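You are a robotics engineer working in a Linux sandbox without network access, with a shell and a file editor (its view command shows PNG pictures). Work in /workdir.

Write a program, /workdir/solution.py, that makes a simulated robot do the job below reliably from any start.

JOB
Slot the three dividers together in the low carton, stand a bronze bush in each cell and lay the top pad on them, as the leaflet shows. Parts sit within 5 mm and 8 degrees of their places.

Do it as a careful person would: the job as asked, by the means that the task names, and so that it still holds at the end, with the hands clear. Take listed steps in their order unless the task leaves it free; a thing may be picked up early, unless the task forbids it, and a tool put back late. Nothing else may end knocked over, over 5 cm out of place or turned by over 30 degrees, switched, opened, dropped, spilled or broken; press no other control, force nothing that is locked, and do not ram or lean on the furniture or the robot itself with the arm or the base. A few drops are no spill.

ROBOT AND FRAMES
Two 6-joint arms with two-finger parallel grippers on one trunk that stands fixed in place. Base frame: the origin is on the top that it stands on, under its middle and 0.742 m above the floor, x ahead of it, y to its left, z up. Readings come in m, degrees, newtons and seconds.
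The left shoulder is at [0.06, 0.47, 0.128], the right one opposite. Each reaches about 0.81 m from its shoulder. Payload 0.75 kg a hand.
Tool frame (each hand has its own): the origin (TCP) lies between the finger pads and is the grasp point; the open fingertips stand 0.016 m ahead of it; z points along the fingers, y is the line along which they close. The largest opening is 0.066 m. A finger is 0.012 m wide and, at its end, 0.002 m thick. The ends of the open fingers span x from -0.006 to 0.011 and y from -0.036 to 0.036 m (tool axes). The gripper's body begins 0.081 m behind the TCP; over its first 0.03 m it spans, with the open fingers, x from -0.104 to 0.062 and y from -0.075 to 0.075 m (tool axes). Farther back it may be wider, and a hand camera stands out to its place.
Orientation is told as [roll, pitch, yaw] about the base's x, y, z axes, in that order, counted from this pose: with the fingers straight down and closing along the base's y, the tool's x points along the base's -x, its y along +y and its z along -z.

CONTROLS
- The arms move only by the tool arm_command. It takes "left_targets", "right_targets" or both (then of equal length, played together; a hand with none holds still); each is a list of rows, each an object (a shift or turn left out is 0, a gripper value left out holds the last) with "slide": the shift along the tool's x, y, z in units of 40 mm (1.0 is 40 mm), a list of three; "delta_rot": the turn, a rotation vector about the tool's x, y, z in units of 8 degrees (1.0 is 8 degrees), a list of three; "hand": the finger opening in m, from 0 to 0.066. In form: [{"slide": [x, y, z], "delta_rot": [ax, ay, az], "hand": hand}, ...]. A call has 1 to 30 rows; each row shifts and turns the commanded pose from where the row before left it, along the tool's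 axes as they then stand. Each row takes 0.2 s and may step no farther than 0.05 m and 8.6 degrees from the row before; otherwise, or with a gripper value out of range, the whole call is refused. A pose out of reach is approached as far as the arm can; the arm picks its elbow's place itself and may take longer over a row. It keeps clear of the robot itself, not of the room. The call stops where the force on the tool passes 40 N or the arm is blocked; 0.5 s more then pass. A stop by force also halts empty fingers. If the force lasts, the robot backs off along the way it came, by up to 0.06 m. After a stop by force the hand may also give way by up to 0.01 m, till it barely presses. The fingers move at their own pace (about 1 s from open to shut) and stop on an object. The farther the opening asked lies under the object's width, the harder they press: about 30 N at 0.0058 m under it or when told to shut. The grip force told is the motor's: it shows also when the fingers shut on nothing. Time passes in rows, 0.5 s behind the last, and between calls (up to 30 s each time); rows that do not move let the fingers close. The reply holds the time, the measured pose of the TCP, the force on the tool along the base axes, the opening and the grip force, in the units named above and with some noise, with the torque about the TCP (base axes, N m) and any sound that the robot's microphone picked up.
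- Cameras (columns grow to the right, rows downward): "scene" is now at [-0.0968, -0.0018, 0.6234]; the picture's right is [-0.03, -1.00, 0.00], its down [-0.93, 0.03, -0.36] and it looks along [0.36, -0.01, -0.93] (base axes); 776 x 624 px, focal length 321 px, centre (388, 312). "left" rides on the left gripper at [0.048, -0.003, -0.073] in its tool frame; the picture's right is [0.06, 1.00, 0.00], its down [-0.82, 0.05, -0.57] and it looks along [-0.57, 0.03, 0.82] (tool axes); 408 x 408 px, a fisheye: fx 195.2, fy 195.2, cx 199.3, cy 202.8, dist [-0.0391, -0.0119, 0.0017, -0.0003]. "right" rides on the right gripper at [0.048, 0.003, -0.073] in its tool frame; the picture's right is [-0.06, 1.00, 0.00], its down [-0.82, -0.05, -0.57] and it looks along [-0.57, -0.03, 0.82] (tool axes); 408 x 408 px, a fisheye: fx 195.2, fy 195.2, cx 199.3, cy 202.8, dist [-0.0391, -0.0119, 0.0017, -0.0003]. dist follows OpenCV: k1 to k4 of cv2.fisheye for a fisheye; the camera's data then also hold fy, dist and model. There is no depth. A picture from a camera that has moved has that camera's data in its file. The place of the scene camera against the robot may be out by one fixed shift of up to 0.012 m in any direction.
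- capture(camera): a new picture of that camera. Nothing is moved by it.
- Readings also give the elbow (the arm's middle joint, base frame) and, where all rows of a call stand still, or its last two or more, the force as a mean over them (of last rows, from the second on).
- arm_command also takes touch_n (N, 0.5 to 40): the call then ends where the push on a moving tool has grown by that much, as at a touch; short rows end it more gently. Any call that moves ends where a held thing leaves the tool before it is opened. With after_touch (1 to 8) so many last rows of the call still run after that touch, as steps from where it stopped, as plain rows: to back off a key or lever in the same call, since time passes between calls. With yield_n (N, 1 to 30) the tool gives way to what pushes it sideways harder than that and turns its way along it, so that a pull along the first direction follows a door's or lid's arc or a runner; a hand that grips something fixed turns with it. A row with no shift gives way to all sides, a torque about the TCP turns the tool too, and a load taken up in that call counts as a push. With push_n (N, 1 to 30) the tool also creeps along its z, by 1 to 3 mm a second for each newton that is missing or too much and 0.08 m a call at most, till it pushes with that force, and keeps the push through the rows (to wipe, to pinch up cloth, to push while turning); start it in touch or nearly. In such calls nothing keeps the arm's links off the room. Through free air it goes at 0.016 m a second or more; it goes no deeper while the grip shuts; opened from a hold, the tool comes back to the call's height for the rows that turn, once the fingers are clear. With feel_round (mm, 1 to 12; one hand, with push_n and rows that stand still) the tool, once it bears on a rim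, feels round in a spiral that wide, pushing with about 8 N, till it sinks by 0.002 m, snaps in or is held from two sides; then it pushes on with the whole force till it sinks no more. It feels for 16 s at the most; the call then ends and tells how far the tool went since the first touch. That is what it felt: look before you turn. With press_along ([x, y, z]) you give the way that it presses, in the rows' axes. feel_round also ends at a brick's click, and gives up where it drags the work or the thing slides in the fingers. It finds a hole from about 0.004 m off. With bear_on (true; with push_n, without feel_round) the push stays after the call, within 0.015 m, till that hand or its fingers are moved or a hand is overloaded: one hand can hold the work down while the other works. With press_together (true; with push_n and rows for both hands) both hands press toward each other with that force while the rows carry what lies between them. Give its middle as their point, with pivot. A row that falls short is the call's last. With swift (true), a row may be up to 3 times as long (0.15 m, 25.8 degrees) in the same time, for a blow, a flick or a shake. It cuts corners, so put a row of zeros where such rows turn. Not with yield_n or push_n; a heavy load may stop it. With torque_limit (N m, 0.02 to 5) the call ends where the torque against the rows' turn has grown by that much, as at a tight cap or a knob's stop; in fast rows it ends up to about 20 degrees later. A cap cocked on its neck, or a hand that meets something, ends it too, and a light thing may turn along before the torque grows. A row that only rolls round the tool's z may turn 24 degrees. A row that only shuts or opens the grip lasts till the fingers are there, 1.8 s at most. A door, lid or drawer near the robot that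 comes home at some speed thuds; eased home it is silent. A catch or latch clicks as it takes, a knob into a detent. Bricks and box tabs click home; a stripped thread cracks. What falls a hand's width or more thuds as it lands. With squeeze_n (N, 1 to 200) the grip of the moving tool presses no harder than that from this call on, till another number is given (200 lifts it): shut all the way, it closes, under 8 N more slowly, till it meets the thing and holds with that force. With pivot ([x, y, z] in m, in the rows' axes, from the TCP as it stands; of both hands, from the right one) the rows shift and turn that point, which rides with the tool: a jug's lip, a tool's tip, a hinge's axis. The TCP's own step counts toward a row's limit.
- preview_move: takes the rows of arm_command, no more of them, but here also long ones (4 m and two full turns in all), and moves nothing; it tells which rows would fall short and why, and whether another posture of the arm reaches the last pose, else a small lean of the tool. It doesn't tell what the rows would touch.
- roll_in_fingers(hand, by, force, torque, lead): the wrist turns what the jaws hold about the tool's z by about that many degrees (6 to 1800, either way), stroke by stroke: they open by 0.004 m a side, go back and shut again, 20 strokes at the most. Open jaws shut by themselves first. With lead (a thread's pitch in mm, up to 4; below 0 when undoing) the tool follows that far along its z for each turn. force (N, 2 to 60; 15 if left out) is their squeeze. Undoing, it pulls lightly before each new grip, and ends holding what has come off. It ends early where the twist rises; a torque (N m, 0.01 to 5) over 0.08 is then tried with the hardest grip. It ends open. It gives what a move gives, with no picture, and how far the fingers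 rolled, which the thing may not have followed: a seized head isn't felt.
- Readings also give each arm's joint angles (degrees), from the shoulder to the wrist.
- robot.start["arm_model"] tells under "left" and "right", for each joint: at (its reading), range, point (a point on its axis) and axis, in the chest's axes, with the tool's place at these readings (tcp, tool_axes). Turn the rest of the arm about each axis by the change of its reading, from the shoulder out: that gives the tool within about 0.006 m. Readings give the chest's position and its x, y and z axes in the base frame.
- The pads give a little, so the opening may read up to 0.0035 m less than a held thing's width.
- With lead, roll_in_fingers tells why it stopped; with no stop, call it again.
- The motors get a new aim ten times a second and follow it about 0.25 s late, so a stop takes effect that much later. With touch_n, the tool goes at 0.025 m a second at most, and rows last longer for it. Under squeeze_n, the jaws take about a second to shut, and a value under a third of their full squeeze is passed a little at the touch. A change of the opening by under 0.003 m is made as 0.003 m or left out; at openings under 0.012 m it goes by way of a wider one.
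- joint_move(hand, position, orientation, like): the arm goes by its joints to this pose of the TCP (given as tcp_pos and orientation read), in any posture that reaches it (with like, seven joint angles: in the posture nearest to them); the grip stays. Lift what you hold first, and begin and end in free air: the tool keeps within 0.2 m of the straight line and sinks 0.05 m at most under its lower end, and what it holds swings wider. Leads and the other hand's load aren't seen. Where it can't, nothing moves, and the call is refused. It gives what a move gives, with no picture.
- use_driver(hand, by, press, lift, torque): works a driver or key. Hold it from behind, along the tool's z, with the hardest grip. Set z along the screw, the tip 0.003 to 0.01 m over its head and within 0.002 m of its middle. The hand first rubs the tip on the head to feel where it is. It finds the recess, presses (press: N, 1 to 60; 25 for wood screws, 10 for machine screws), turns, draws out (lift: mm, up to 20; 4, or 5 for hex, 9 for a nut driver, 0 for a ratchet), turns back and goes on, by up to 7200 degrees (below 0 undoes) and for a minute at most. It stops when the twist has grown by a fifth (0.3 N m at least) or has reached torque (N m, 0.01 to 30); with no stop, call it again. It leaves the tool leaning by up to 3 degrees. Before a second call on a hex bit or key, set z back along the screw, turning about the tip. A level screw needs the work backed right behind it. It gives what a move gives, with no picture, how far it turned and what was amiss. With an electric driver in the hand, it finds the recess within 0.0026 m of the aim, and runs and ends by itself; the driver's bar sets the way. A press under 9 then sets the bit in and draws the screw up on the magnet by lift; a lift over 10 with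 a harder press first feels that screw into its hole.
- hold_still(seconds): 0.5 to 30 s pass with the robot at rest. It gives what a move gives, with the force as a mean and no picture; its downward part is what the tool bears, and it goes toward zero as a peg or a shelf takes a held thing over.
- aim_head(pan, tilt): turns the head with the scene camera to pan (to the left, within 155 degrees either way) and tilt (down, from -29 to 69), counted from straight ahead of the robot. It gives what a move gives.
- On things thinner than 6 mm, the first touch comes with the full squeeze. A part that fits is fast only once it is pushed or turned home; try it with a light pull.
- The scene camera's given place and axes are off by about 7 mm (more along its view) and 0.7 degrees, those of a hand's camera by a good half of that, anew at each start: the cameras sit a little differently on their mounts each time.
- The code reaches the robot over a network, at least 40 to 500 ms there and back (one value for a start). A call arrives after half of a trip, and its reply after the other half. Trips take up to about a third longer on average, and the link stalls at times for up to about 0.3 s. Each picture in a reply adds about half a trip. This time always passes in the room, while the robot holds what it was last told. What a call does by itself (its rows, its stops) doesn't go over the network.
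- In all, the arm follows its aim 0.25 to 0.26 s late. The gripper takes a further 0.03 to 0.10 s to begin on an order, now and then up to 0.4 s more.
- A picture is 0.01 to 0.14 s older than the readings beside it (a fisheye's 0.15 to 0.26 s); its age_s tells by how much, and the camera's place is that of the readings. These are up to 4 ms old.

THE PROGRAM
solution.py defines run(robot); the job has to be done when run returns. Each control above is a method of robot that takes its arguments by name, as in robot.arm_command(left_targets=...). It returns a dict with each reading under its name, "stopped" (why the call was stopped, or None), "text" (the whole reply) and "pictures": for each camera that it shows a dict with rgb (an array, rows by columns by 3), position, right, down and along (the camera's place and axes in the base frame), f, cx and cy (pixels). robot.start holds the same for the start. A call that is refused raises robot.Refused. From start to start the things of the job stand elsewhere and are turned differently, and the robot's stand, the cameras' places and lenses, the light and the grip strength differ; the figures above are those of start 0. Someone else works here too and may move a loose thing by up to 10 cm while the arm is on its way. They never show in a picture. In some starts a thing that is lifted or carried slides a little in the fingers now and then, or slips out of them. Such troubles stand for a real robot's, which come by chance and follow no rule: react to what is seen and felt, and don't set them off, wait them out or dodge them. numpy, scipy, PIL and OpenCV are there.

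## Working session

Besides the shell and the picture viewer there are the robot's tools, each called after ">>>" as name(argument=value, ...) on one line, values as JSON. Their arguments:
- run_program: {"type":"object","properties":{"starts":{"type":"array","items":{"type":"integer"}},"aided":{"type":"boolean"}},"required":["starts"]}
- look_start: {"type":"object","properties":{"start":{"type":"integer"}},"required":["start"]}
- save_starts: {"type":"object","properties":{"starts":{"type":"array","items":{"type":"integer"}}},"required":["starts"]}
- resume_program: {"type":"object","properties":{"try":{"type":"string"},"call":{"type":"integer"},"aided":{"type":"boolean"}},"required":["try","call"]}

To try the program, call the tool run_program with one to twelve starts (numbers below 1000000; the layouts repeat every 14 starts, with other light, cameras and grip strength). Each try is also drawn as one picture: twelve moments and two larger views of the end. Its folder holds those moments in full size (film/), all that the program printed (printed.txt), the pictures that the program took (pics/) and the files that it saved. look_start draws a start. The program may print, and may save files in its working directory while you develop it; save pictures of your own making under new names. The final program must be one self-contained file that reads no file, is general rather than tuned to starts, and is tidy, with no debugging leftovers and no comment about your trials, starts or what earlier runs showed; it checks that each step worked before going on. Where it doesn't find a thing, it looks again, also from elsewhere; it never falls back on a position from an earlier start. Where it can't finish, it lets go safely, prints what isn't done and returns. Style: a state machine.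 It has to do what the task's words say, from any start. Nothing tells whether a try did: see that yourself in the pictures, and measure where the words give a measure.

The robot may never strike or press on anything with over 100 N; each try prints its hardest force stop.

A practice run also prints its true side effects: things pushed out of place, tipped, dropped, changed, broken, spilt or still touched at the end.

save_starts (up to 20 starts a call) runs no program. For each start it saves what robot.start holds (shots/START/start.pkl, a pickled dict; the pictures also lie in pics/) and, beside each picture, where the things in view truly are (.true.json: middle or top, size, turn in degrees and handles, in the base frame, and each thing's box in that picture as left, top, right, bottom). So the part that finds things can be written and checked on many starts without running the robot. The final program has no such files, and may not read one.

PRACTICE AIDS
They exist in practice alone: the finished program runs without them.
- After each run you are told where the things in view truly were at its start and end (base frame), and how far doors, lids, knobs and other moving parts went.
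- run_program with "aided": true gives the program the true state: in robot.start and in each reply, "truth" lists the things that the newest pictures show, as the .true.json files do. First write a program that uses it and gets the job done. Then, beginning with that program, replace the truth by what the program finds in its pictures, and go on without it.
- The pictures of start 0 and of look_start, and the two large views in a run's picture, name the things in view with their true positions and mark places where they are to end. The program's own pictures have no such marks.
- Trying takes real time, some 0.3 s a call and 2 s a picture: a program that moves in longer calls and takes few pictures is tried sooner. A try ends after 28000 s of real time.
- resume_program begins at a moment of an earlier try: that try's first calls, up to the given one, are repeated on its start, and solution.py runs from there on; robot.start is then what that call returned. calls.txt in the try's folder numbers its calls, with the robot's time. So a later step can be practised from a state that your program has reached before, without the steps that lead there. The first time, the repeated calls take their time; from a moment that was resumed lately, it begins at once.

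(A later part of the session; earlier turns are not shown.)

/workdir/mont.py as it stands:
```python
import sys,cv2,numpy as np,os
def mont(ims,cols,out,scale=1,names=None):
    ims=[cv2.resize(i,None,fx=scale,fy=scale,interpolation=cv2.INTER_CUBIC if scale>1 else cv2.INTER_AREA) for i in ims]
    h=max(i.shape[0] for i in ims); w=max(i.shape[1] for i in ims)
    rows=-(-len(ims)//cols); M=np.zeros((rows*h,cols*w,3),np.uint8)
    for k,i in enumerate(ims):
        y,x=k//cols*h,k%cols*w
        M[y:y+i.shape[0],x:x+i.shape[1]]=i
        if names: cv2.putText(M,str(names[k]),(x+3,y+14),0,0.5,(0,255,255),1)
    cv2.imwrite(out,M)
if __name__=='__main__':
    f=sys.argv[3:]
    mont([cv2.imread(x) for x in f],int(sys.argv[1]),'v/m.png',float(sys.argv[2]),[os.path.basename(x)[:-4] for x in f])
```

View /workdir/v/m.png

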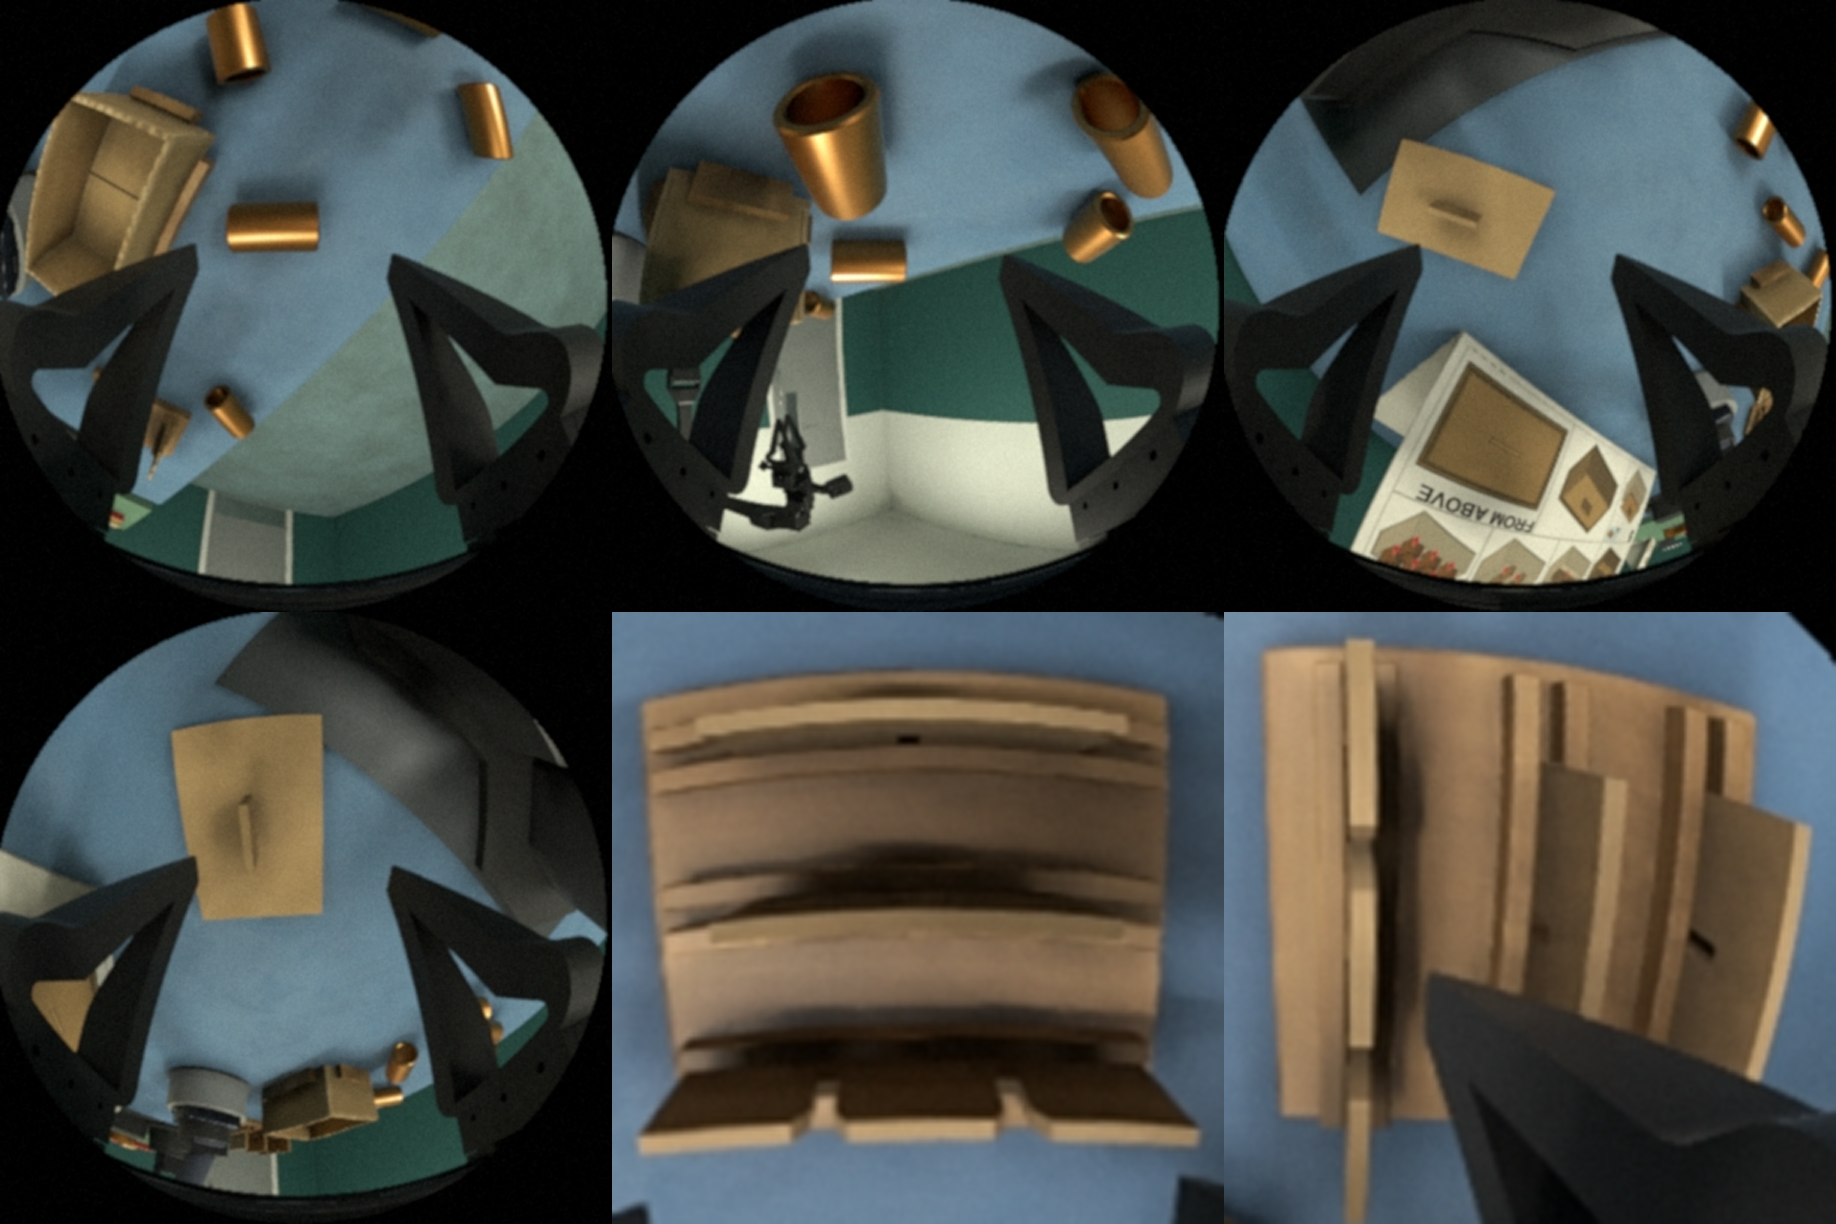

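```bash
cd /workdir; mkdir -p src; cat > src/a_geom.py <<'E'
import itertools
import math

import cv2
import numpy as np
from scipy import ndimage, optimize
from scipy.spatial.transform import Rotation

# --------------------------------------------------------------------------
# Rigid motions (poses are 4 x 4 matrices; metres and radians throughout)
# --------------------------------------------------------------------------

MM = 0.001
DEG = math.pi / 180
X, Y, Z = np.eye(3)
FINGERS_DOWN = np.diag([-1.0, 1.0, -1.0])


def unit(v):
    v = np.asarray(v, float)
    return v / (np.linalg.norm(v, axis=-1, keepdims=True) + 1e-12)


def norm(v):
    return float(np.linalg.norm(v))


def rot(vector):
    return cv2.Rodrigues(np.asarray(vector, float).copy())[0]


def rotvec(matrix):
    return Rotation.from_matrix(matrix[:3, :3]).as_rotvec()


def pose(position=(0, 0, 0), rotation=None):
    T = np.eye(4)
    T[:3, 3] = position
    if rotation is not None:
        T[:3, :3] = rotation
    return T


def inv(T):
    return pose(-T[:3, :3].T @ T[:3, 3], T[:3, :3].T)


def apply(T, points):
    return np.asarray(points, float) @ T[:3, :3].T + T[:3, 3]


def nudge(T, d):
    """T shifted by d[:3] and turned by d[3:], both in its own axes."""
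    return T @ pose(d[:3], rot(d[3:6]))


def offset(A, B):
    """The nudge that takes pose A to pose B."""
    D = inv(A) @ B
    return np.r_[D[:3, 3], rotvec(D)]


def shifted(T, v):
    """T shifted by v in the axes that it is given in."""
    return pose(T[:3, 3] + v, T[:3, :3])


def flat_pose(x, y, z, yaw):
    return pose((x, y, z), rot(Z * yaw))


def heading(v):
    return math.atan2(v[1], v[0])


def wrap(angle, period=2 * math.pi):
    return (angle + period / 2) % period - period / 2


def swing(a, b):
    """The least rotation that turns direction a into direction b."""
    axis = np.cross(a, b)
    return rot(unit(axis) * math.atan2(norm(axis), float(np.dot(a, b))))

E
cat > ex1.py <<'E'
exec(open('src/a_geom.py').read())
import pickle
from mont import mont
def campose(p):
    R=np.c_[p['right'],p['down'],p['along']]; u,_,v=np.linalg.svd(R); return pose(p['position'],u@v)
def proj(p,P):
    if 'dist' in p:
        r=np.hypot(P[:,0],P[:,1])+1e-12; th=np.arctan2(r,P[:,2]); k=p['dist']; t2=th*th
        d=th*(1+t2*(k[0]+t2*(k[1]+t2*(k[2]+t2*k[3]))))/r
    else: d=1/P[:,2]
    return np.c_[p['f']*d*P[:,0]+p['cx'],p['f']*d*P[:,1]+p['cy']]
def boxedges(s):
    E=[]
    for a in range(3):
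        for u in(-1,1):
            for v in(-1,1):
                p=np.zeros(3);p[(a+1)%3]=u;p[(a+2)%3]=v;q=p.copy();p[a]=-1;q[a]=1
                E.append(np.linspace(p,q,12)*np.array(s)/2)
    return E
if __name__=='__main__':
    st,L=pickle.load(open('runs/003_start2/log.pkl','rb'))
    print(L[1][2]['truth'][:1] if isinstance(L[1][2]['truth'],list) else L[1][2]['truth'])
    ims=[]
    for e in L:
        if e[0]=='cap' and e[1]!='scene':
            p=e[2]['pictures'][e[1]]; im=p['rgb'][...,::-1].copy(); C=inv(campose(p))
            for t in st['truth']:
                if 'bush' in t['name']: continue
                T=flat_pose(*t['centre'],t['yaw']*DEG)
                for ed in boxedges(t['size']):
                    cv2.polylines(im,[(proj(p,apply(C@T,ed))*16).astype(np.int32)],False,(0,255,0),1,cv2.LINE_AA,4)
            ims.append(im)
    mont(ims[1:9],4,'v/m.png')
E
python3 ex1.py
```

```text
[{'name': 'long divider', 'centre': [0.207, -0.189, 0.035], 'size': [0.109, 0.004, 0.048], 'yaw': 88.0, 'tilt': 0, 'foot_top_z': [0.011, 0.059]}]
```

View /workdir/v/m.png

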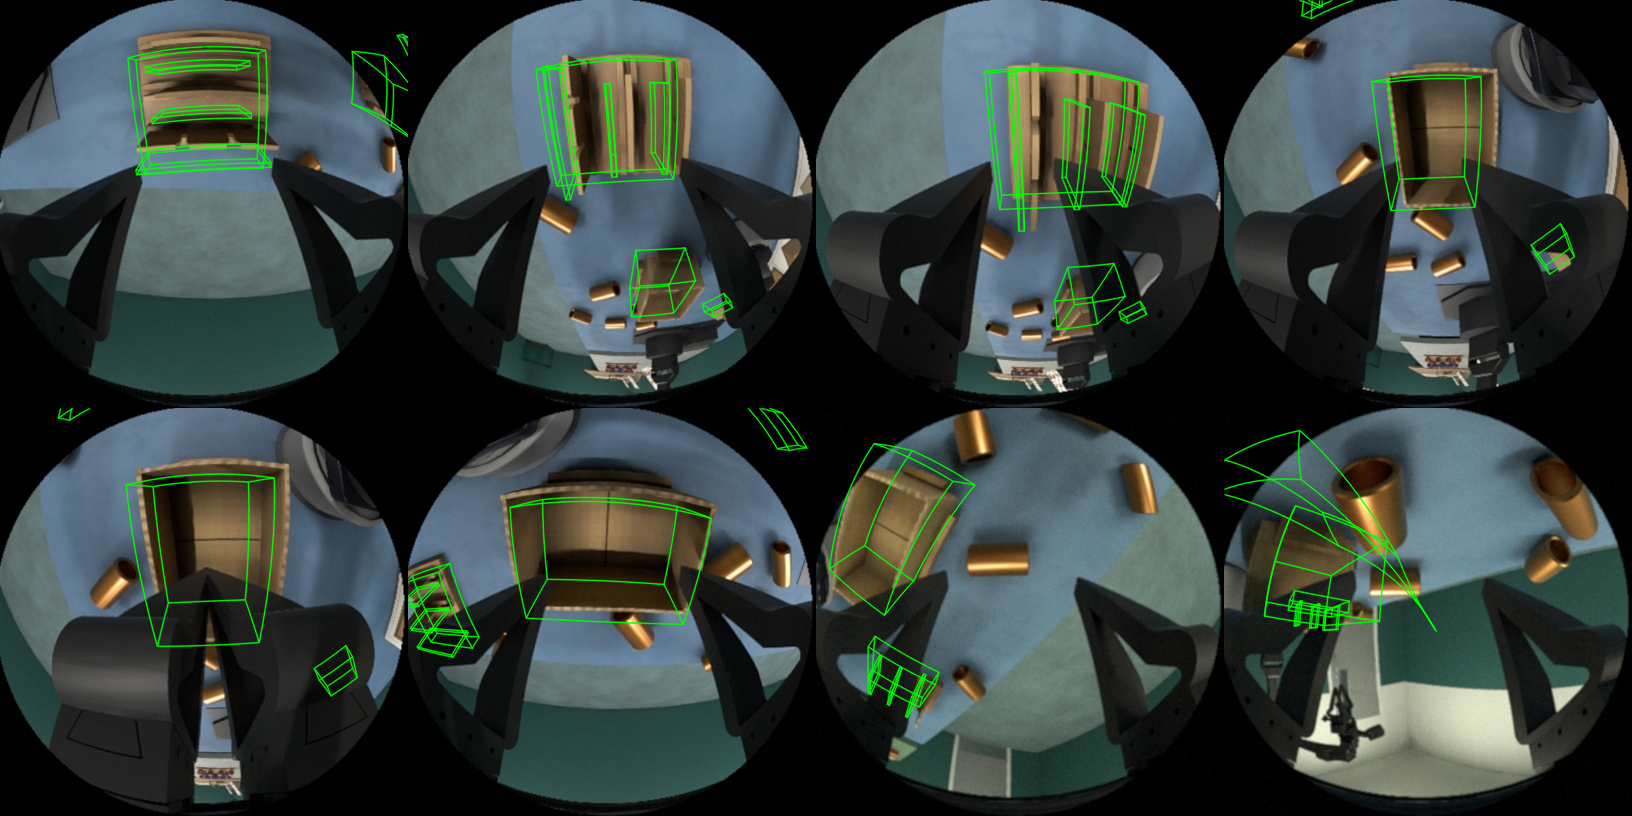

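```bash
cd /workdir; cat > src/b_kin.py <<'E'

# --------------------------------------------------------------------------
# Arm kinematics: waist, shoulder, elbow, forearm roll, wrist bend, wrist roll
# --------------------------------------------------------------------------

SIDES = ("left", "right")
SHOULDER = {"left": np.array([0.06, 0.47, 0.1281]), "right": np.array([0.06, -0.47, 0.1281])}
JOINT_SIGN = {"left": np.array([-1, 1, 1, -1, 1, -1]), "right": np.ones(6)}
UPPER_ARM = np.array([0.05955, 0.0, 0.3])
FOREARM = 0.3
HAND_LENGTH = 0.1997
JOINT_LOW = np.array([-175, -104, 2, -175, -105, -175]) * DEG
JOINT_HIGH = np.array([175, 70, 178, 175, 126, 175]) * DEG
FLANGE_TO_TOOL = np.array([[0.0, 0, 1], [0, 1, 0], [-1, 0, 0]])


def chain(side, q):
    """The tool's pose, and a point and the axis of each joint."""
    waist = rot(Z * q[0])
    elbow = SHOULDER[side] + waist @ rot(Y * q[1]) @ UPPER_ARM
    forearm = waist @ rot(Y * (q[1] + q[2] - math.pi / 2))
    wrist = elbow + forearm[:, 0] * FOREARM
    rolled = forearm @ rot(X * q[3])
    R = rolled @ rot(Y * q[4]) @ rot(X * q[5]) @ FLANGE_TO_TOOL
    points = np.array([SHOULDER[side], SHOULDER[side], elbow, wrist, wrist, wrist])
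    axes = np.array([Z, waist[:, 1], waist[:, 1], forearm[:, 0], rolled[:, 1], R[:, 2]])
    return pose(wrist + R[:, 2] * HAND_LENGTH, R), points, axes


def forward(side, q):
    return chain(side, q)[0]


def jacobian(side, q):
    """The tool's shift and turn, in its own axes, for a turn of each joint."""
    T, points, axes = chain(side, q)
    R = T[:3, :3]
    return np.r_[(np.cross(axes, T[:3, 3] - points) @ R).T, (axes @ R).T]


def postures(side, T, margin=0.0):
    """The elbow-up joint angles that give the tool pose T: none, one or two."""
    w = T[:3, 3] - T[:3, 2] * HAND_LENGTH - SHOULDER[side]
    reach, upper = norm(w), norm(UPPER_ARM)
    if not 0.05 < reach < upper + FOREARM - 2 * MM:
        return []
    spread = math.acos((upper ** 2 + reach ** 2 - FOREARM ** 2) / (2 * upper * reach))
    bend = math.acos((reach ** 2 - upper ** 2 - FOREARM ** 2) / (2 * upper * FOREARM))
    crank = math.atan2(UPPER_ARM[0], UPPER_ARM[2])
    arm = [heading(w), math.acos(w[2] / reach) - spread - crank, bend + crank]
    forearm = rot(Z * arm[0]) @ rot(Y * (arm[1] + arm[2] - math.pi / 2))
    M = forearm.T @ T[:3, :3] @ FLANGE_TO_TOOL.T
    found = []
    for s in (1, -1):
        q = np.array(arm + [math.atan2(s * M[1, 0], -s * M[2, 0]),
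                            s * math.acos(min(1.0, max(-1.0, M[0, 0]))),
                            math.atan2(s * M[0, 1], s * M[0, 2])])
        if np.all(q > JOINT_LOW + margin) and np.all(q < JOINT_HIGH - margin):
            found.append(q)
    return found


def nearest_posture(side, T, like, margin=0.0):
    return min(postures(side, T, margin), key=lambda q: norm(q - like), default=None)

E
cat > t1.py <<'E'
exec(open('src/a_geom.py').read()+open('src/b_kin.py').read())
import pickle
np.set_printoptions(precision=2,suppress=True,linewidth=200)
st,L=pickle.load(open('runs/003_start2/log.pkl','rb'))
for e in L[14:]:
    if e[0]!='go': continue
    s=e[1]; r=e[4]
    q=np.delete(r[s+'_joint angles'],2)*DEG*JOINT_SIGN[s]
    T=pose(r[s+'_tcp_pos'],Rotation.from_euler('xyz',r[s+'_orientation'],degrees=True).as_matrix()@FINGERS_DOWN)
    d=offset(forward(s,q),T); qi=nearest_posture(s,T,q); qc=nearest_posture(s,pose(e[2],e[3]),q)
    print(s,d[:3]/MM,d[3:]/DEG,(qi-q)/DEG,'lag',(qi-qc)/DEG,r['chest axes'][0],r['chest position'])
for s in [0,1,2,3,4,5]:
    d=pickle.load(open(f'shots/{s}/start.pkl','rb'))
    for sd in SIDES:
        p=d['pictures'][sd];T=pose(d[sd+'_tcp_pos'],Rotation.from_euler('xyz',d[sd+'_orientation'],degrees=True).as_matrix()@FINGERS_DOWN)
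        C=inv(T)@pose(p['position'],np.c_[p['right'],p['down'],p['along']])
        print(s,sd,C[:3,3]/MM,rotvec(C)/DEG,p['f'],p['cx'],p['cy'],p['dist']*100)
E
python3 t1.py
```

```text
right [-0.18 -0.06 -0.11] [-0.03 -0.05  0.07] [-0.01 -0.03  0.02 -0.04 -0.03  0.07] lag [-0.21 -0.76 -0.22 -0.24  0.24 -0.22] [1.0, 0.0, 0.0] [-0.0, 0.0, 0.1281]
right [0.06 0.08 0.19] [-0.05 -0.08  0.03] [-0.03 -0.04  0.08  0.07 -0.1  -0.03] lag [-0.3  -0.74  0.74 -0.53 -0.46  0.9 ] [1.0, 0.0, 0.0] [-0.0, 0.0, 0.1281]
right [-0.14 -0.24  0.21] [ 0.   -0.06  0.13] [-0.04  0.03  0.01  0.03 -0.09  0.08] lag [ 0.37 -0.58 -0.17 -0.47 -0.    0.49] [1.0, 0.0, 0.0] [-0.0, 0.0, 0.1281]
right [-0.17 -0.13  0.41] [ 0.   -0.    0.02] [-0.01  0.05 -0.   -0.   -0.04  0.01] lag [ 0.   -0.55  1.2  -0.9  -0.25 -0.28] [1.0, 0.0, 0.0] [-0.0, 0.0, 0.1281]
right [-0.14 -0.26  0.49] [ 0.   -0.    0.03] [-0.03  0.05  0.01 -0.   -0.06  0.  ] lag [-0.01  0.13  0.06 -0.6  -0.09 -0.28] [1.0, 0.0, 0.0] [-0.0, 0.0, 0.1281]
right [-0.12 -0.35  0.34] [ 0.12 -0.08  0.03] [ 0.02  0.02  0.02 -0.1   0.07  0.06] lag [ 0.03  0.1  -0.13 -0.8  -0.06 -0.43] [1.0, 0.0, 0.0] [-0.0, 0.0, 0.1281]
right [-0.11 -0.29 -0.07] [-0.03 -0.11  0.1 ] [-0.06 -0.08  0.06 -0.   -0.1   0.04] lag [ 0.16  0.13 -0.18 -0.   -0.26  0.06] [1.0, 0.0, 0.0] [-0.0, 0.0, 0.1281]
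left [-0.4   0.18 -0.07] [ 0.05 -0.15 -0.14] [ 0.05 -0.03  0.03 -0.03 -0.15 -0.08] lag [ 0.38 -0.05 -0.24  0.37  0.73 -0.35] [1.0, 0.0, 0.0] [-0.0, 0.0, 0.1281]
left [ 0.29  0.1  -0.11] [-0.   -0.07 -0.02] [-0.07 -0.01  0.1   0.26  0.07 -0.35] lag [ 0.57  0.3  -0.51 -0.35  0.21  0.74] [1.0, 0.0, 0.0] [-0.0, 0.0, 0.1281]
left [-0.07  0.13  0.06] [ 0.01 -0.08 -0.03] [ 0.01 -0.04  0.06  0.03 -0.09 -0.03] lag [-0.28 -0.47  0.83  0.63 -0.44 -0.42] [1.0, 0.0, 0.0] [-0.0, 0.0, 0.1281]
left [0.23 0.04 0.29] [-0.07 -0.03 -0.01] [-0.06 -0.03  0.09  0.08 -0.07 -0.1 ] lag [ 0.03 -0.21  1.12  1.18 -0.13 -1.11] [1.0, 0.0, 0.0] [-0.0, 0.0, 0.1281]
left [-0.28 -0.31 -0.36] [ 0.05 -0.07 -0.12] [ 0.01 -0.02 -0.07  0.07  0.02 -0.15] lag [ 0.06  0.3   0.03  1.37 -0.09 -0.89] [1.0, 0.0, 0.0] [-0.0, 0.0, 0.1281]
0 left [ 47.85  -2.38 -71.91] [-28.1  -26.51  83.59] 195.2 199.3 202.8 [-3.91 -1.19  0.17 -0.03]
0 right [ 48.56   1.8  -72.17] [-26.86 -28.6   90.13] 195.2 199.3 202.8 [-3.91 -1.19  0.17 -0.03]
1 left [ 47.91  -1.97 -72.27] [-28.   -26.5   83.56] 195.2 199.3 202.8 [-3.91 -1.19  0.17 -0.03]
1 right [ 48.35   2.01 -72.37] [-26.8  -28.6   90.15] 195.2 199.3 202.8 [-3.91 -1.19  0.17 -0.03]
2 left [ 47.63  -2.3  -71.99] [-28.   -26.39  83.64] 195.2 199.3 202.8 [-3.91 -1.19  0.17 -0.03]
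2 right [ 48.31   1.58 -71.98] [-26.8  -28.49  90.23] 195.2 199.3 202.8 [-3.91 -1.19  0.17 -0.03]
3 left [ 47.8   -2.31 -72.02] [-28.15 -26.56  83.62] 195.2 199.3 202.8 [-3.91 -1.19  0.17 -0.03]
3 right [ 48.2    1.78 -72.26] [-26.91 -28.58  90.23] 195.2 199.3 202.8 [-3.91 -1.19  0.17 -0.03]
4 left [ 48.16  -2.39 -71.87] [-28.07 -26.49  83.61] 195.2 199.3 202.8 [-3.91 -1.19  0.17 -0.03]
4 right [ 48.49   1.87 -72.07] [-26.88 -28.62  90.24] 195.2 199.3 202.8 [-3.91 -1.19  0.17 -0.03]
5 left [ 47.83  -2.47 -72.2 ] [-28.16 -26.54  83.68] 195.2 199.3 202.8 [-3.91 -1.19  0.17 -0.03]
5 right [ 48.25   1.69 -71.97] [-26.92 -28.56  90.23] 195.2 199.3 202.8 [-3.91 -1.19  0.17 -0.03]
```

View /workdir/runs/003_start2/film.png

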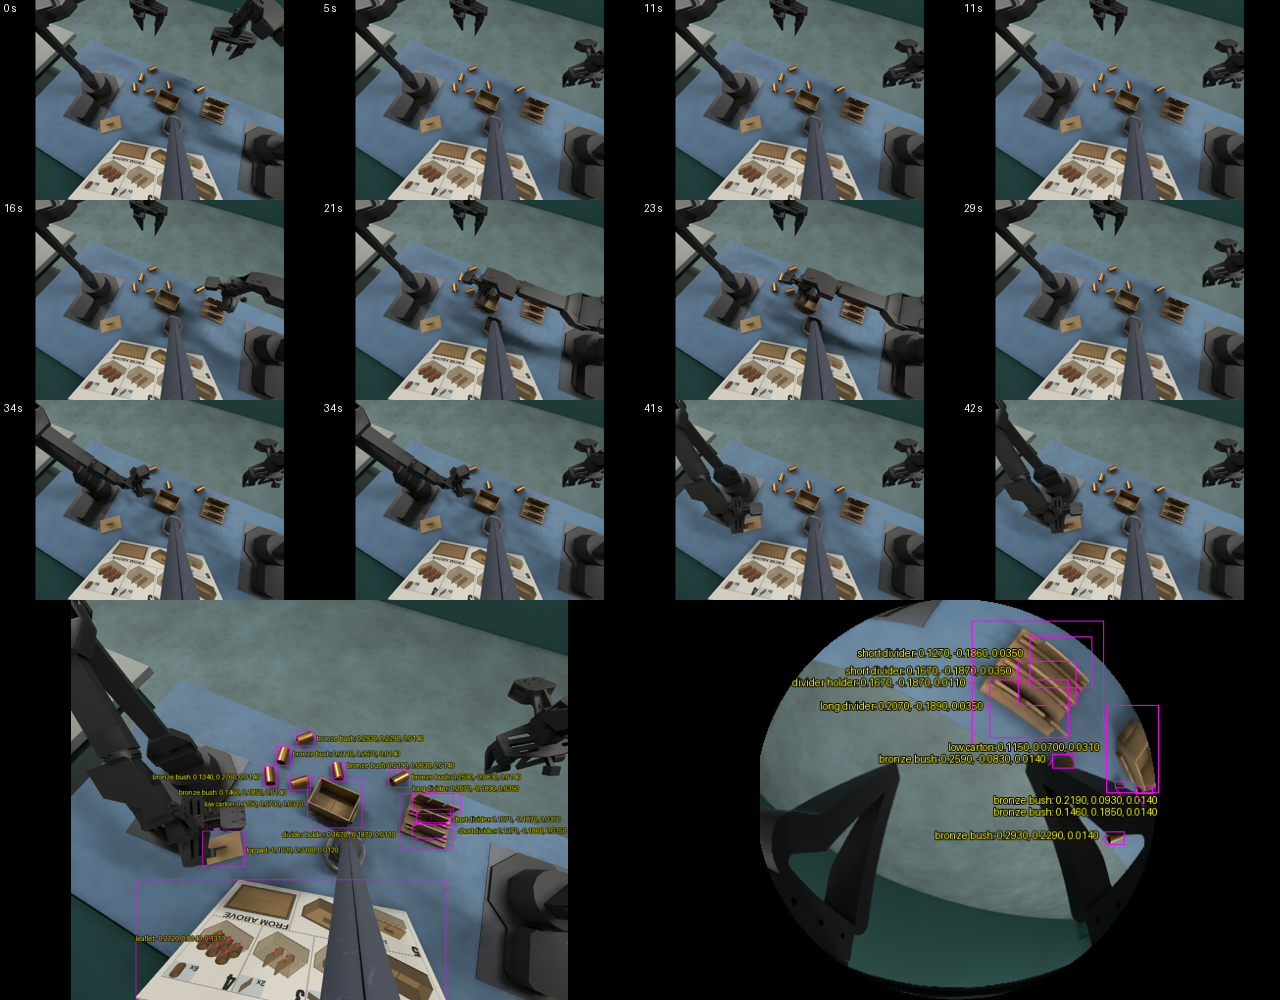

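```bash
cd /workdir; cat > src/z_dev.py <<'E'

# ---- development wrapper: records every call ----
import pickle as _pickle, traceback as _tb, time as _time
_LOG = []
class _Rec:
    def __init__(s, robot):
        s._r = robot; s.start = robot.start; s.Refused = robot.Refused
    def __getattr__(s, name):
        f = getattr(s._r, name)
        def call(**kw):
            try:
                r = f(**kw)
            except s.Refused as e:
                _LOG.append((name, kw, {'refused': str(e)})); print('REFUSED', name, e); raise
            k = dict(r); k['pictures'] = {c: {a: (cv2.imencode('.png', b)[1] if a == 'rgb' else b) for a, b in p.items()} for c, p in r['pictures'].items()}
            _LOG.append((name, kw, k))
            return r
        return call
_run = run
def run(robot):
    np.set_printoptions(precision=2, suppress=True, linewidth=200)
    try:
        _run(_Rec(robot))
    finally:
        _pickle.dump((robot.start, _LOG), open('log.pkl', 'wb'))
E
cat > src/x_simple.py <<'E'
def read_pose(r,s):
    return pose(r[s+'_tcp_pos'],Rotation.from_euler('xyz',r[s+'_orientation'],degrees=True).as_matrix()@FINGERS_DOWN)
def tool(p,yaw,pitch=0,roll=0):
    return pose(p,Rotation.from_euler('xyz',[roll,pitch,yaw],degrees=True).as_matrix()@FINGERS_DOWN)
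class A:
    def __init__(s,robot,side):
        s.robot=robot;s.side=side;s.cmd=read_pose(robot.start,side)
    def go(s,T,hand=None,step=0.03,hold=1,**kw):
        d=offset(s.cmd,T); n=int(max(1,np.ceil(norm(d[:3])/step),np.ceil(norm(d[3:])/DEG/8)))
        rows=[{'slide':list(rot(d[3:]*i/n).T@d[:3]/n/0.04),'delta_rot':list(d[3:]/DEG/n/8)} for i in range(n)]+[{'slide':[0,0,0]} for _ in range(hold)]
        if hand is not None: rows[0]['hand']=hand
        r=s.robot.arm_command(**{s.side+'_targets':rows},**kw); s.cmd=T
        if r['stopped']: print('STOP',r['stopped'])
        return r
    def jm(s,T,q=None):
        e=Rotation.from_matrix(T[:3,:3]@FINGERS_DOWN.T).as_euler('xyz',degrees=True)
        if q is None: q=min(postures(s.side,T),key=lambda q:abs(q[3]))
        r=s.robot.joint_move(hand=s.side,position=T[:3,3].tolist(),orientation=e.tolist(),like=np.insert(q*JOINT_SIGN[s.side]/DEG,2,0).tolist()); s.cmd=T
        print('jm',r['t'],offset(T,read_pose(r,s.side))/[MM,MM,MM,DEG,DEG,DEG],r['stopped'],[l for l in r['text'].split('\n') if not l.startswith(('left','right','chest','head','t:'))])
        return r
E
cat > src/x_cal.py <<'E'
def run(robot):
    tr={t['name']:t for t in robot.start['truth']}
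    c=np.array(tr['low carton']['centre']); h=np.array(tr['divider holder']['centre'])
    arms={s:A(robot,s) for s in SIDES}
    rng=np.random.default_rng(1)
    park={s:tool([0.3,g*0.42,0.25],-g*12) for s,g in zip(SIDES,(1,-1))}
    for s in SIDES: arms[s].go(park[s])
    robot.capture(camera='scene')
    for s,g in zip(SIDES,(1,-1)):
        a=arms[s]
        for w in (0.066,0.045,0.025,0.012,0.0,0.066):
            a.go(a.cmd,hand=w,hold=2); robot.capture(camera=s)
        # gripper outline for the scene camera
        a.jm(tool([0.25,0.0,0.3],-g*80,-90,0)@pose(rotation=rot(Z*90*DEG))); robot.capture(camera='scene')
        a.jm(tool(c+[0,0,0.15],-g*90))
        for k,(yaw,pitch,roll) in enumerate([(90,0,0),(90,0,0),(45,0,0),(0,0,0),(-45,0,0),(0,0,0),(90,0,0),(135,0,0),(90,-20,0),(90,20,0),(90,-40,0),(60,-30,0),(30,-30,0),(90,0,20),(90,0,0)]):
            p=c+[0,0,0.10]+rng.uniform(-1,1,3)*[0.015,0.015,0.015]
            T=tool(p,-g*yaw,pitch,-g*roll); T=pose(c+[0,0,0.03]-T[:3,2]*0.07+rng.uniform(-1,1,3)*0.012-T[:3,0]*0.02,T[:3,:3])
            if not postures(s,T): continue
            a.go(T); robot.capture(camera=s)
        T=tool(c+[0,0,0.085],-g*90); a.go(T)
        q=min(postures(s,T),key=lambda q:abs(q[3]))
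        for v in [0,.5,1,1.5,2,1.75,1.5,1.25,1,.5,0,-.5,-1,-1.5,-2,-1.75,-1.5,-1.25,-1,-.5,0,.5,1]:
            a.go(forward(s,q+v*DEG*np.array([1,-0.7,1,-1,1,1])),hold=1); robot.capture(camera=s)
        a.go(tool(c+[0,0,0.15],-g*90))
        if g*h[1]>0:
            for yaw,pitch in [(90,0),(45,0),(0,0),(-40,0),(0,-30),(0,30),(90,30),(90,-30),(135,0),(180,0),(180,-30),(90,0)]:
                T=tool(h,-g*yaw,pitch); T=pose(h+[0,0,0.04]-T[:3,2]*0.07-T[:3,0]*0.02,T[:3,:3])
                if not postures(s,T): continue
                a.go(T); robot.capture(camera=s)
        a.jm(park[s])
E
cat src/a_geom.py src/b_kin.py src/x_simple.py src/x_cal.py src/z_dev.py > solution.py
```

```text
(no output)
```

>>> run_program(starts=[1,4,6], aided=true)

```text
start 1: the program ran to its end; ended at 193 s after 209 calls; force stops 0; side effects: none; picture: runs/004_start1/film.png
truly, at the start (base frame, m): long divider middle [0.228, -0.104, 0.027], turned 100.0 degrees; short divider middle [0.188, -0.111, 0.027], turned 100.0 degrees; short divider middle [0.149, -0.117, 0.027], turned 100.0 degrees; bronze bush middle [0.301, -0.096, 0.006], turned 38.0 degrees; bronze bush middle [0.339, 0.18, 0.006], turned 105.0 degrees; bronze bush middle [0.011, 0.305, 0.006], turned -54.0 degrees; bronze bush middle [0.317, 0.024, 0.006], turned -33.0 degrees; bronze bush middle [0.254, 0.337, 0.006], turned -82.0 degrees; bronze bush middle [0.079, 0.199, 0.006], turned -160.0 degrees; top pad middle [0.218, 0.2, 0.004], turned 23.0 degrees; divider holder middle [0.188, -0.111, 0.003], turned 100.0 degrees; low carton middle [0.187, 0.061, 0.023], turned 92.0 degrees
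truly, at the end (base frame, m): long divider middle [0.228, -0.104, 0.027], turned 100.0 degrees; short divider middle [0.188, -0.111, 0.027], turned 100.0 degrees; short divider middle [0.149, -0.117, 0.027], turned 100.0 degrees; bronze bush middle [0.301, -0.096, 0.006], turned 38.0 degrees; bronze bush middle [0.339, 0.18, 0.006], turned 105.0 degrees; bronze bush middle [0.011, 0.305, 0.006], turned -54.0 degrees; bronze bush middle [0.317, 0.024, 0.006], turned -33.0 degrees; bronze bush middle [0.254, 0.337, 0.006], turned -82.0 degrees; bronze bush middle [0.079, 0.199, 0.006], turned -160.0 degrees; top pad middle [0.218, 0.2, 0.004], turned 23.0 degrees; divider holder middle [0.188, -0.111, 0.003], turned 100.0 degrees; low carton middle [0.187, 0.061, 0.023], turned 92.0 degrees
jm 19.6 [ 2.54 -6.3  -0.57  1.    0.3  -0.2 ] None []
jm 22.8 [ 3.6  1.4  7.9  0.1  1.1 -0.1] None []
jm 87.2 [-1.78 -1.16  3.9  -0.1   0.9   0.5 ] None []
jm 100.8 [-2.18 -5.7   0.28  0.9  -0.3  -0.1 ] None []
jm 104.5 [ 1.9  -0.9   9.9  -0.41  1.5   0.71] None []
jm 192.6 [-1.79  0.74  4.2   0.    1.   -0.4 ] None []

start 4: the program ran to its end; ended at 225 s after 213 calls; force stops 0; side effects: none; picture: runs/004_start4/film.png
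truly, at the start (base frame, m): long divider middle [0.283, -0.237, 0.033], turned 107.0 degrees; short divider middle [0.245, -0.249, 0.033], turned 107.0 degrees; short divider middle [0.206, -0.261, 0.033], turned 107.0 degrees; bronze bush middle [0.312, -0.104, 0.012], turned -87.0 degrees; bronze bush middle [0.259, 0.095, 0.012], turned 81.0 degrees; bronze bush middle [0.21, 0.321, 0.012], turned 18.0 degrees; bronze bush middle [0.299, -0.008, 0.012], turned 168.0 degrees; bronze bush middle [0.109, 0.164, 0.012], turned -26.0 degrees; bronze bush middle [0.201, 0.404, 0.012], turned -175.0 degrees; top pad middle [0.007, 0.158, 0.01], turned -110.0 degrees; divider holder middle [0.245, -0.249, 0.009], turned 107.0 degrees; low carton middle [0.171, -0.028, 0.029], turned 92.0 degrees
truly, at the end (base frame, m): long divider middle [0.283, -0.237, 0.033], turned 107.0 degrees; short divider middle [0.245, -0.249, 0.033], turned 107.0 degrees; short divider middle [0.206, -0.261, 0.033], turned 107.0 degrees; bronze bush middle [0.312, -0.104, 0.012], turned -87.0 degrees; bronze bush middle [0.259, 0.095, 0.012], turned 81.0 degrees; bronze bush middle [0.21, 0.321, 0.012], turned 18.0 degrees; bronze bush middle [0.299, -0.008, 0.012], turned 168.0 degrees; bronze bush middle [0.109, 0.164, 0.012], turned -26.0 degrees; bronze bush middle [0.201, 0.404, 0.012], turned -175.0 degrees; top pad middle [0.007, 0.158, 0.01], turned -110.0 degrees; divider holder middle [0.245, -0.249, 0.009], turned 107.0 degrees
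jm 21.4 [ 2.47 -4.6  -0.17  0.8   0.6  -0.4 ] None []
jm 25.2 [ 3.   2.  10.1  0.1  1.3  0.2] None []
jm 97.2 [-1.65 -0.57  3.7  -0.1   1.    0.5 ] None []
jm 112.4 [-3.05 -4.9  -0.58  0.7  -0.5  -0.1 ] None []
jm 116.0 [ 4.   -1.5   8.9  -0.01  1.2   0.8 ] None []
jm 225.0 [ 1.28  1.19  9.    0.01  1.6  -0.5 ] None []

start 6: the program ran to its end; ended at 276 s after 213 calls; force stops 0; side effects: none; picture: runs/004_start6/film.png
truly, at the start (base frame, m): long divider middle [0.212, -0.182, 0.036], turned 104.0 degrees; short divider middle [0.173, -0.192, 0.036], turned 104.0 degrees; short divider middle [0.135, -0.201, 0.036], turned 104.0 degrees; bronze bush middle [0.279, 0.078, 0.015], turned 23.0 degrees; bronze bush middle [0.191, 0.279, 0.015], turned -178.0 degrees; bronze bush middle [0.205, 0.386, 0.015], turned -43.0 degrees; bronze bush middle [0.234, 0.19, 0.015], turned 146.0 degrees; bronze bush middle [0.071, 0.086, 0.015], turned 170.0 degrees; bronze bush middle [0.261, -0.008, 0.015], turned 101.0 degrees; top pad middle [0.004, 0.14, 0.013], turned 106.0 degrees; divider holder middle [0.173, -0.192, 0.012], turned 104.0 degrees; low carton middle [0.128, -0.017, 0.032], turned 91.0 degrees
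truly, at the end (base frame, m): long divider middle [0.212, -0.182, 0.036], turned 104.0 degrees; short divider middle [0.173, -0.192, 0.036], turned 104.0 degrees; short divider middle [0.135, -0.201, 0.036], turned 104.0 degrees; bronze bush middle [0.279, 0.078, 0.015], turned 23.0 degrees; bronze bush middle [0.191, 0.279, 0.015], turned -178.0 degrees; bronze bush middle [0.205, 0.386, 0.015], turned -43.0 degrees; bronze bush middle [0.234, 0.19, 0.015], turned 146.0 degrees; bronze bush middle [0.071, 0.086, 0.015], turned 170.0 degrees; bronze bush middle [0.261, -0.008, 0.015], turned 101.0 degrees; top pad middle [0.004, 0.14, 0.013], turned 106.0 degrees; divider holder middle [0.173, -0.192, 0.012], turned 104.0 degrees
jm 25.6 [ 2.98 -4.8  -0.19  0.8   0.3  -0.  ] None []
jm 29.9 [ 3.1  2.7  8.8 -0.2  1.4  0.2] None []
jm 120.7 [-1.65 -1.49  3.9  -0.1   0.8   0.7 ] None []
jm 139.0 [-3.06 -5.6  -0.07  0.9  -0.7  -0.29] None []
jm 143.1 [ 3.4  -2.2   8.8  -0.01  1.4   0.6 ] None []
jm 275.8 [ 1.24  0.88  8.5  -0.09  1.7  -0.6 ] None []
```

```bash
cd /workdir; ls runs/004_start6/pics/*scene.png; cat > dev.py <<'E'
import pickle,cv2,numpy as np,glob,json
from mont import mont
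np.set_printoptions(precision=2,suppress=True,linewidth=200)
def load(run):
    st,L=pickle.load(open(glob.glob(f'runs/{run}/log.pkl')[0],'rb'))
    return st,L
def pic(r,c):
    p=dict(r['pictures'][c])
    if p['rgb'].ndim<3: p['rgb']=cv2.imdecode(p['rgb'],1)
    return p
def shot(s):
    d=pickle.load(open(f'shots/{s}/start.pkl','rb')); d['truth']=json.load(open(f'shots/{s}/pics/000_scene.true.json'))['things']; return d
E
python3 -c "
from dev import *
st,L=load('004_start6')
sc=[pic(r,'scene')['rgb'][...,::-1] for n,k,r in L if n=='capture' and k['camera']=='scene']
st,L=load('004_start4')
h=[pic(r,'left')['rgb'][...,::-1] for n,k,r in L if n=='capture' and k['camera']=='left']
g=lambda i:(255*(i/255)**0.6).astype(np.uint8)
mont([sc[0],g(sc[2]),cv2.resize(g(h[0]),(624,624)),cv2.resize(g(h[3]),(624,624))],2,'v/m.png')
"
```

```text
runs/004_start6/pics/000_scene.png
runs/004_start6/pics/004_scene.png
runs/004_start6/pics/021_scene.png
runs/004_start6/pics/131_scene.png
```

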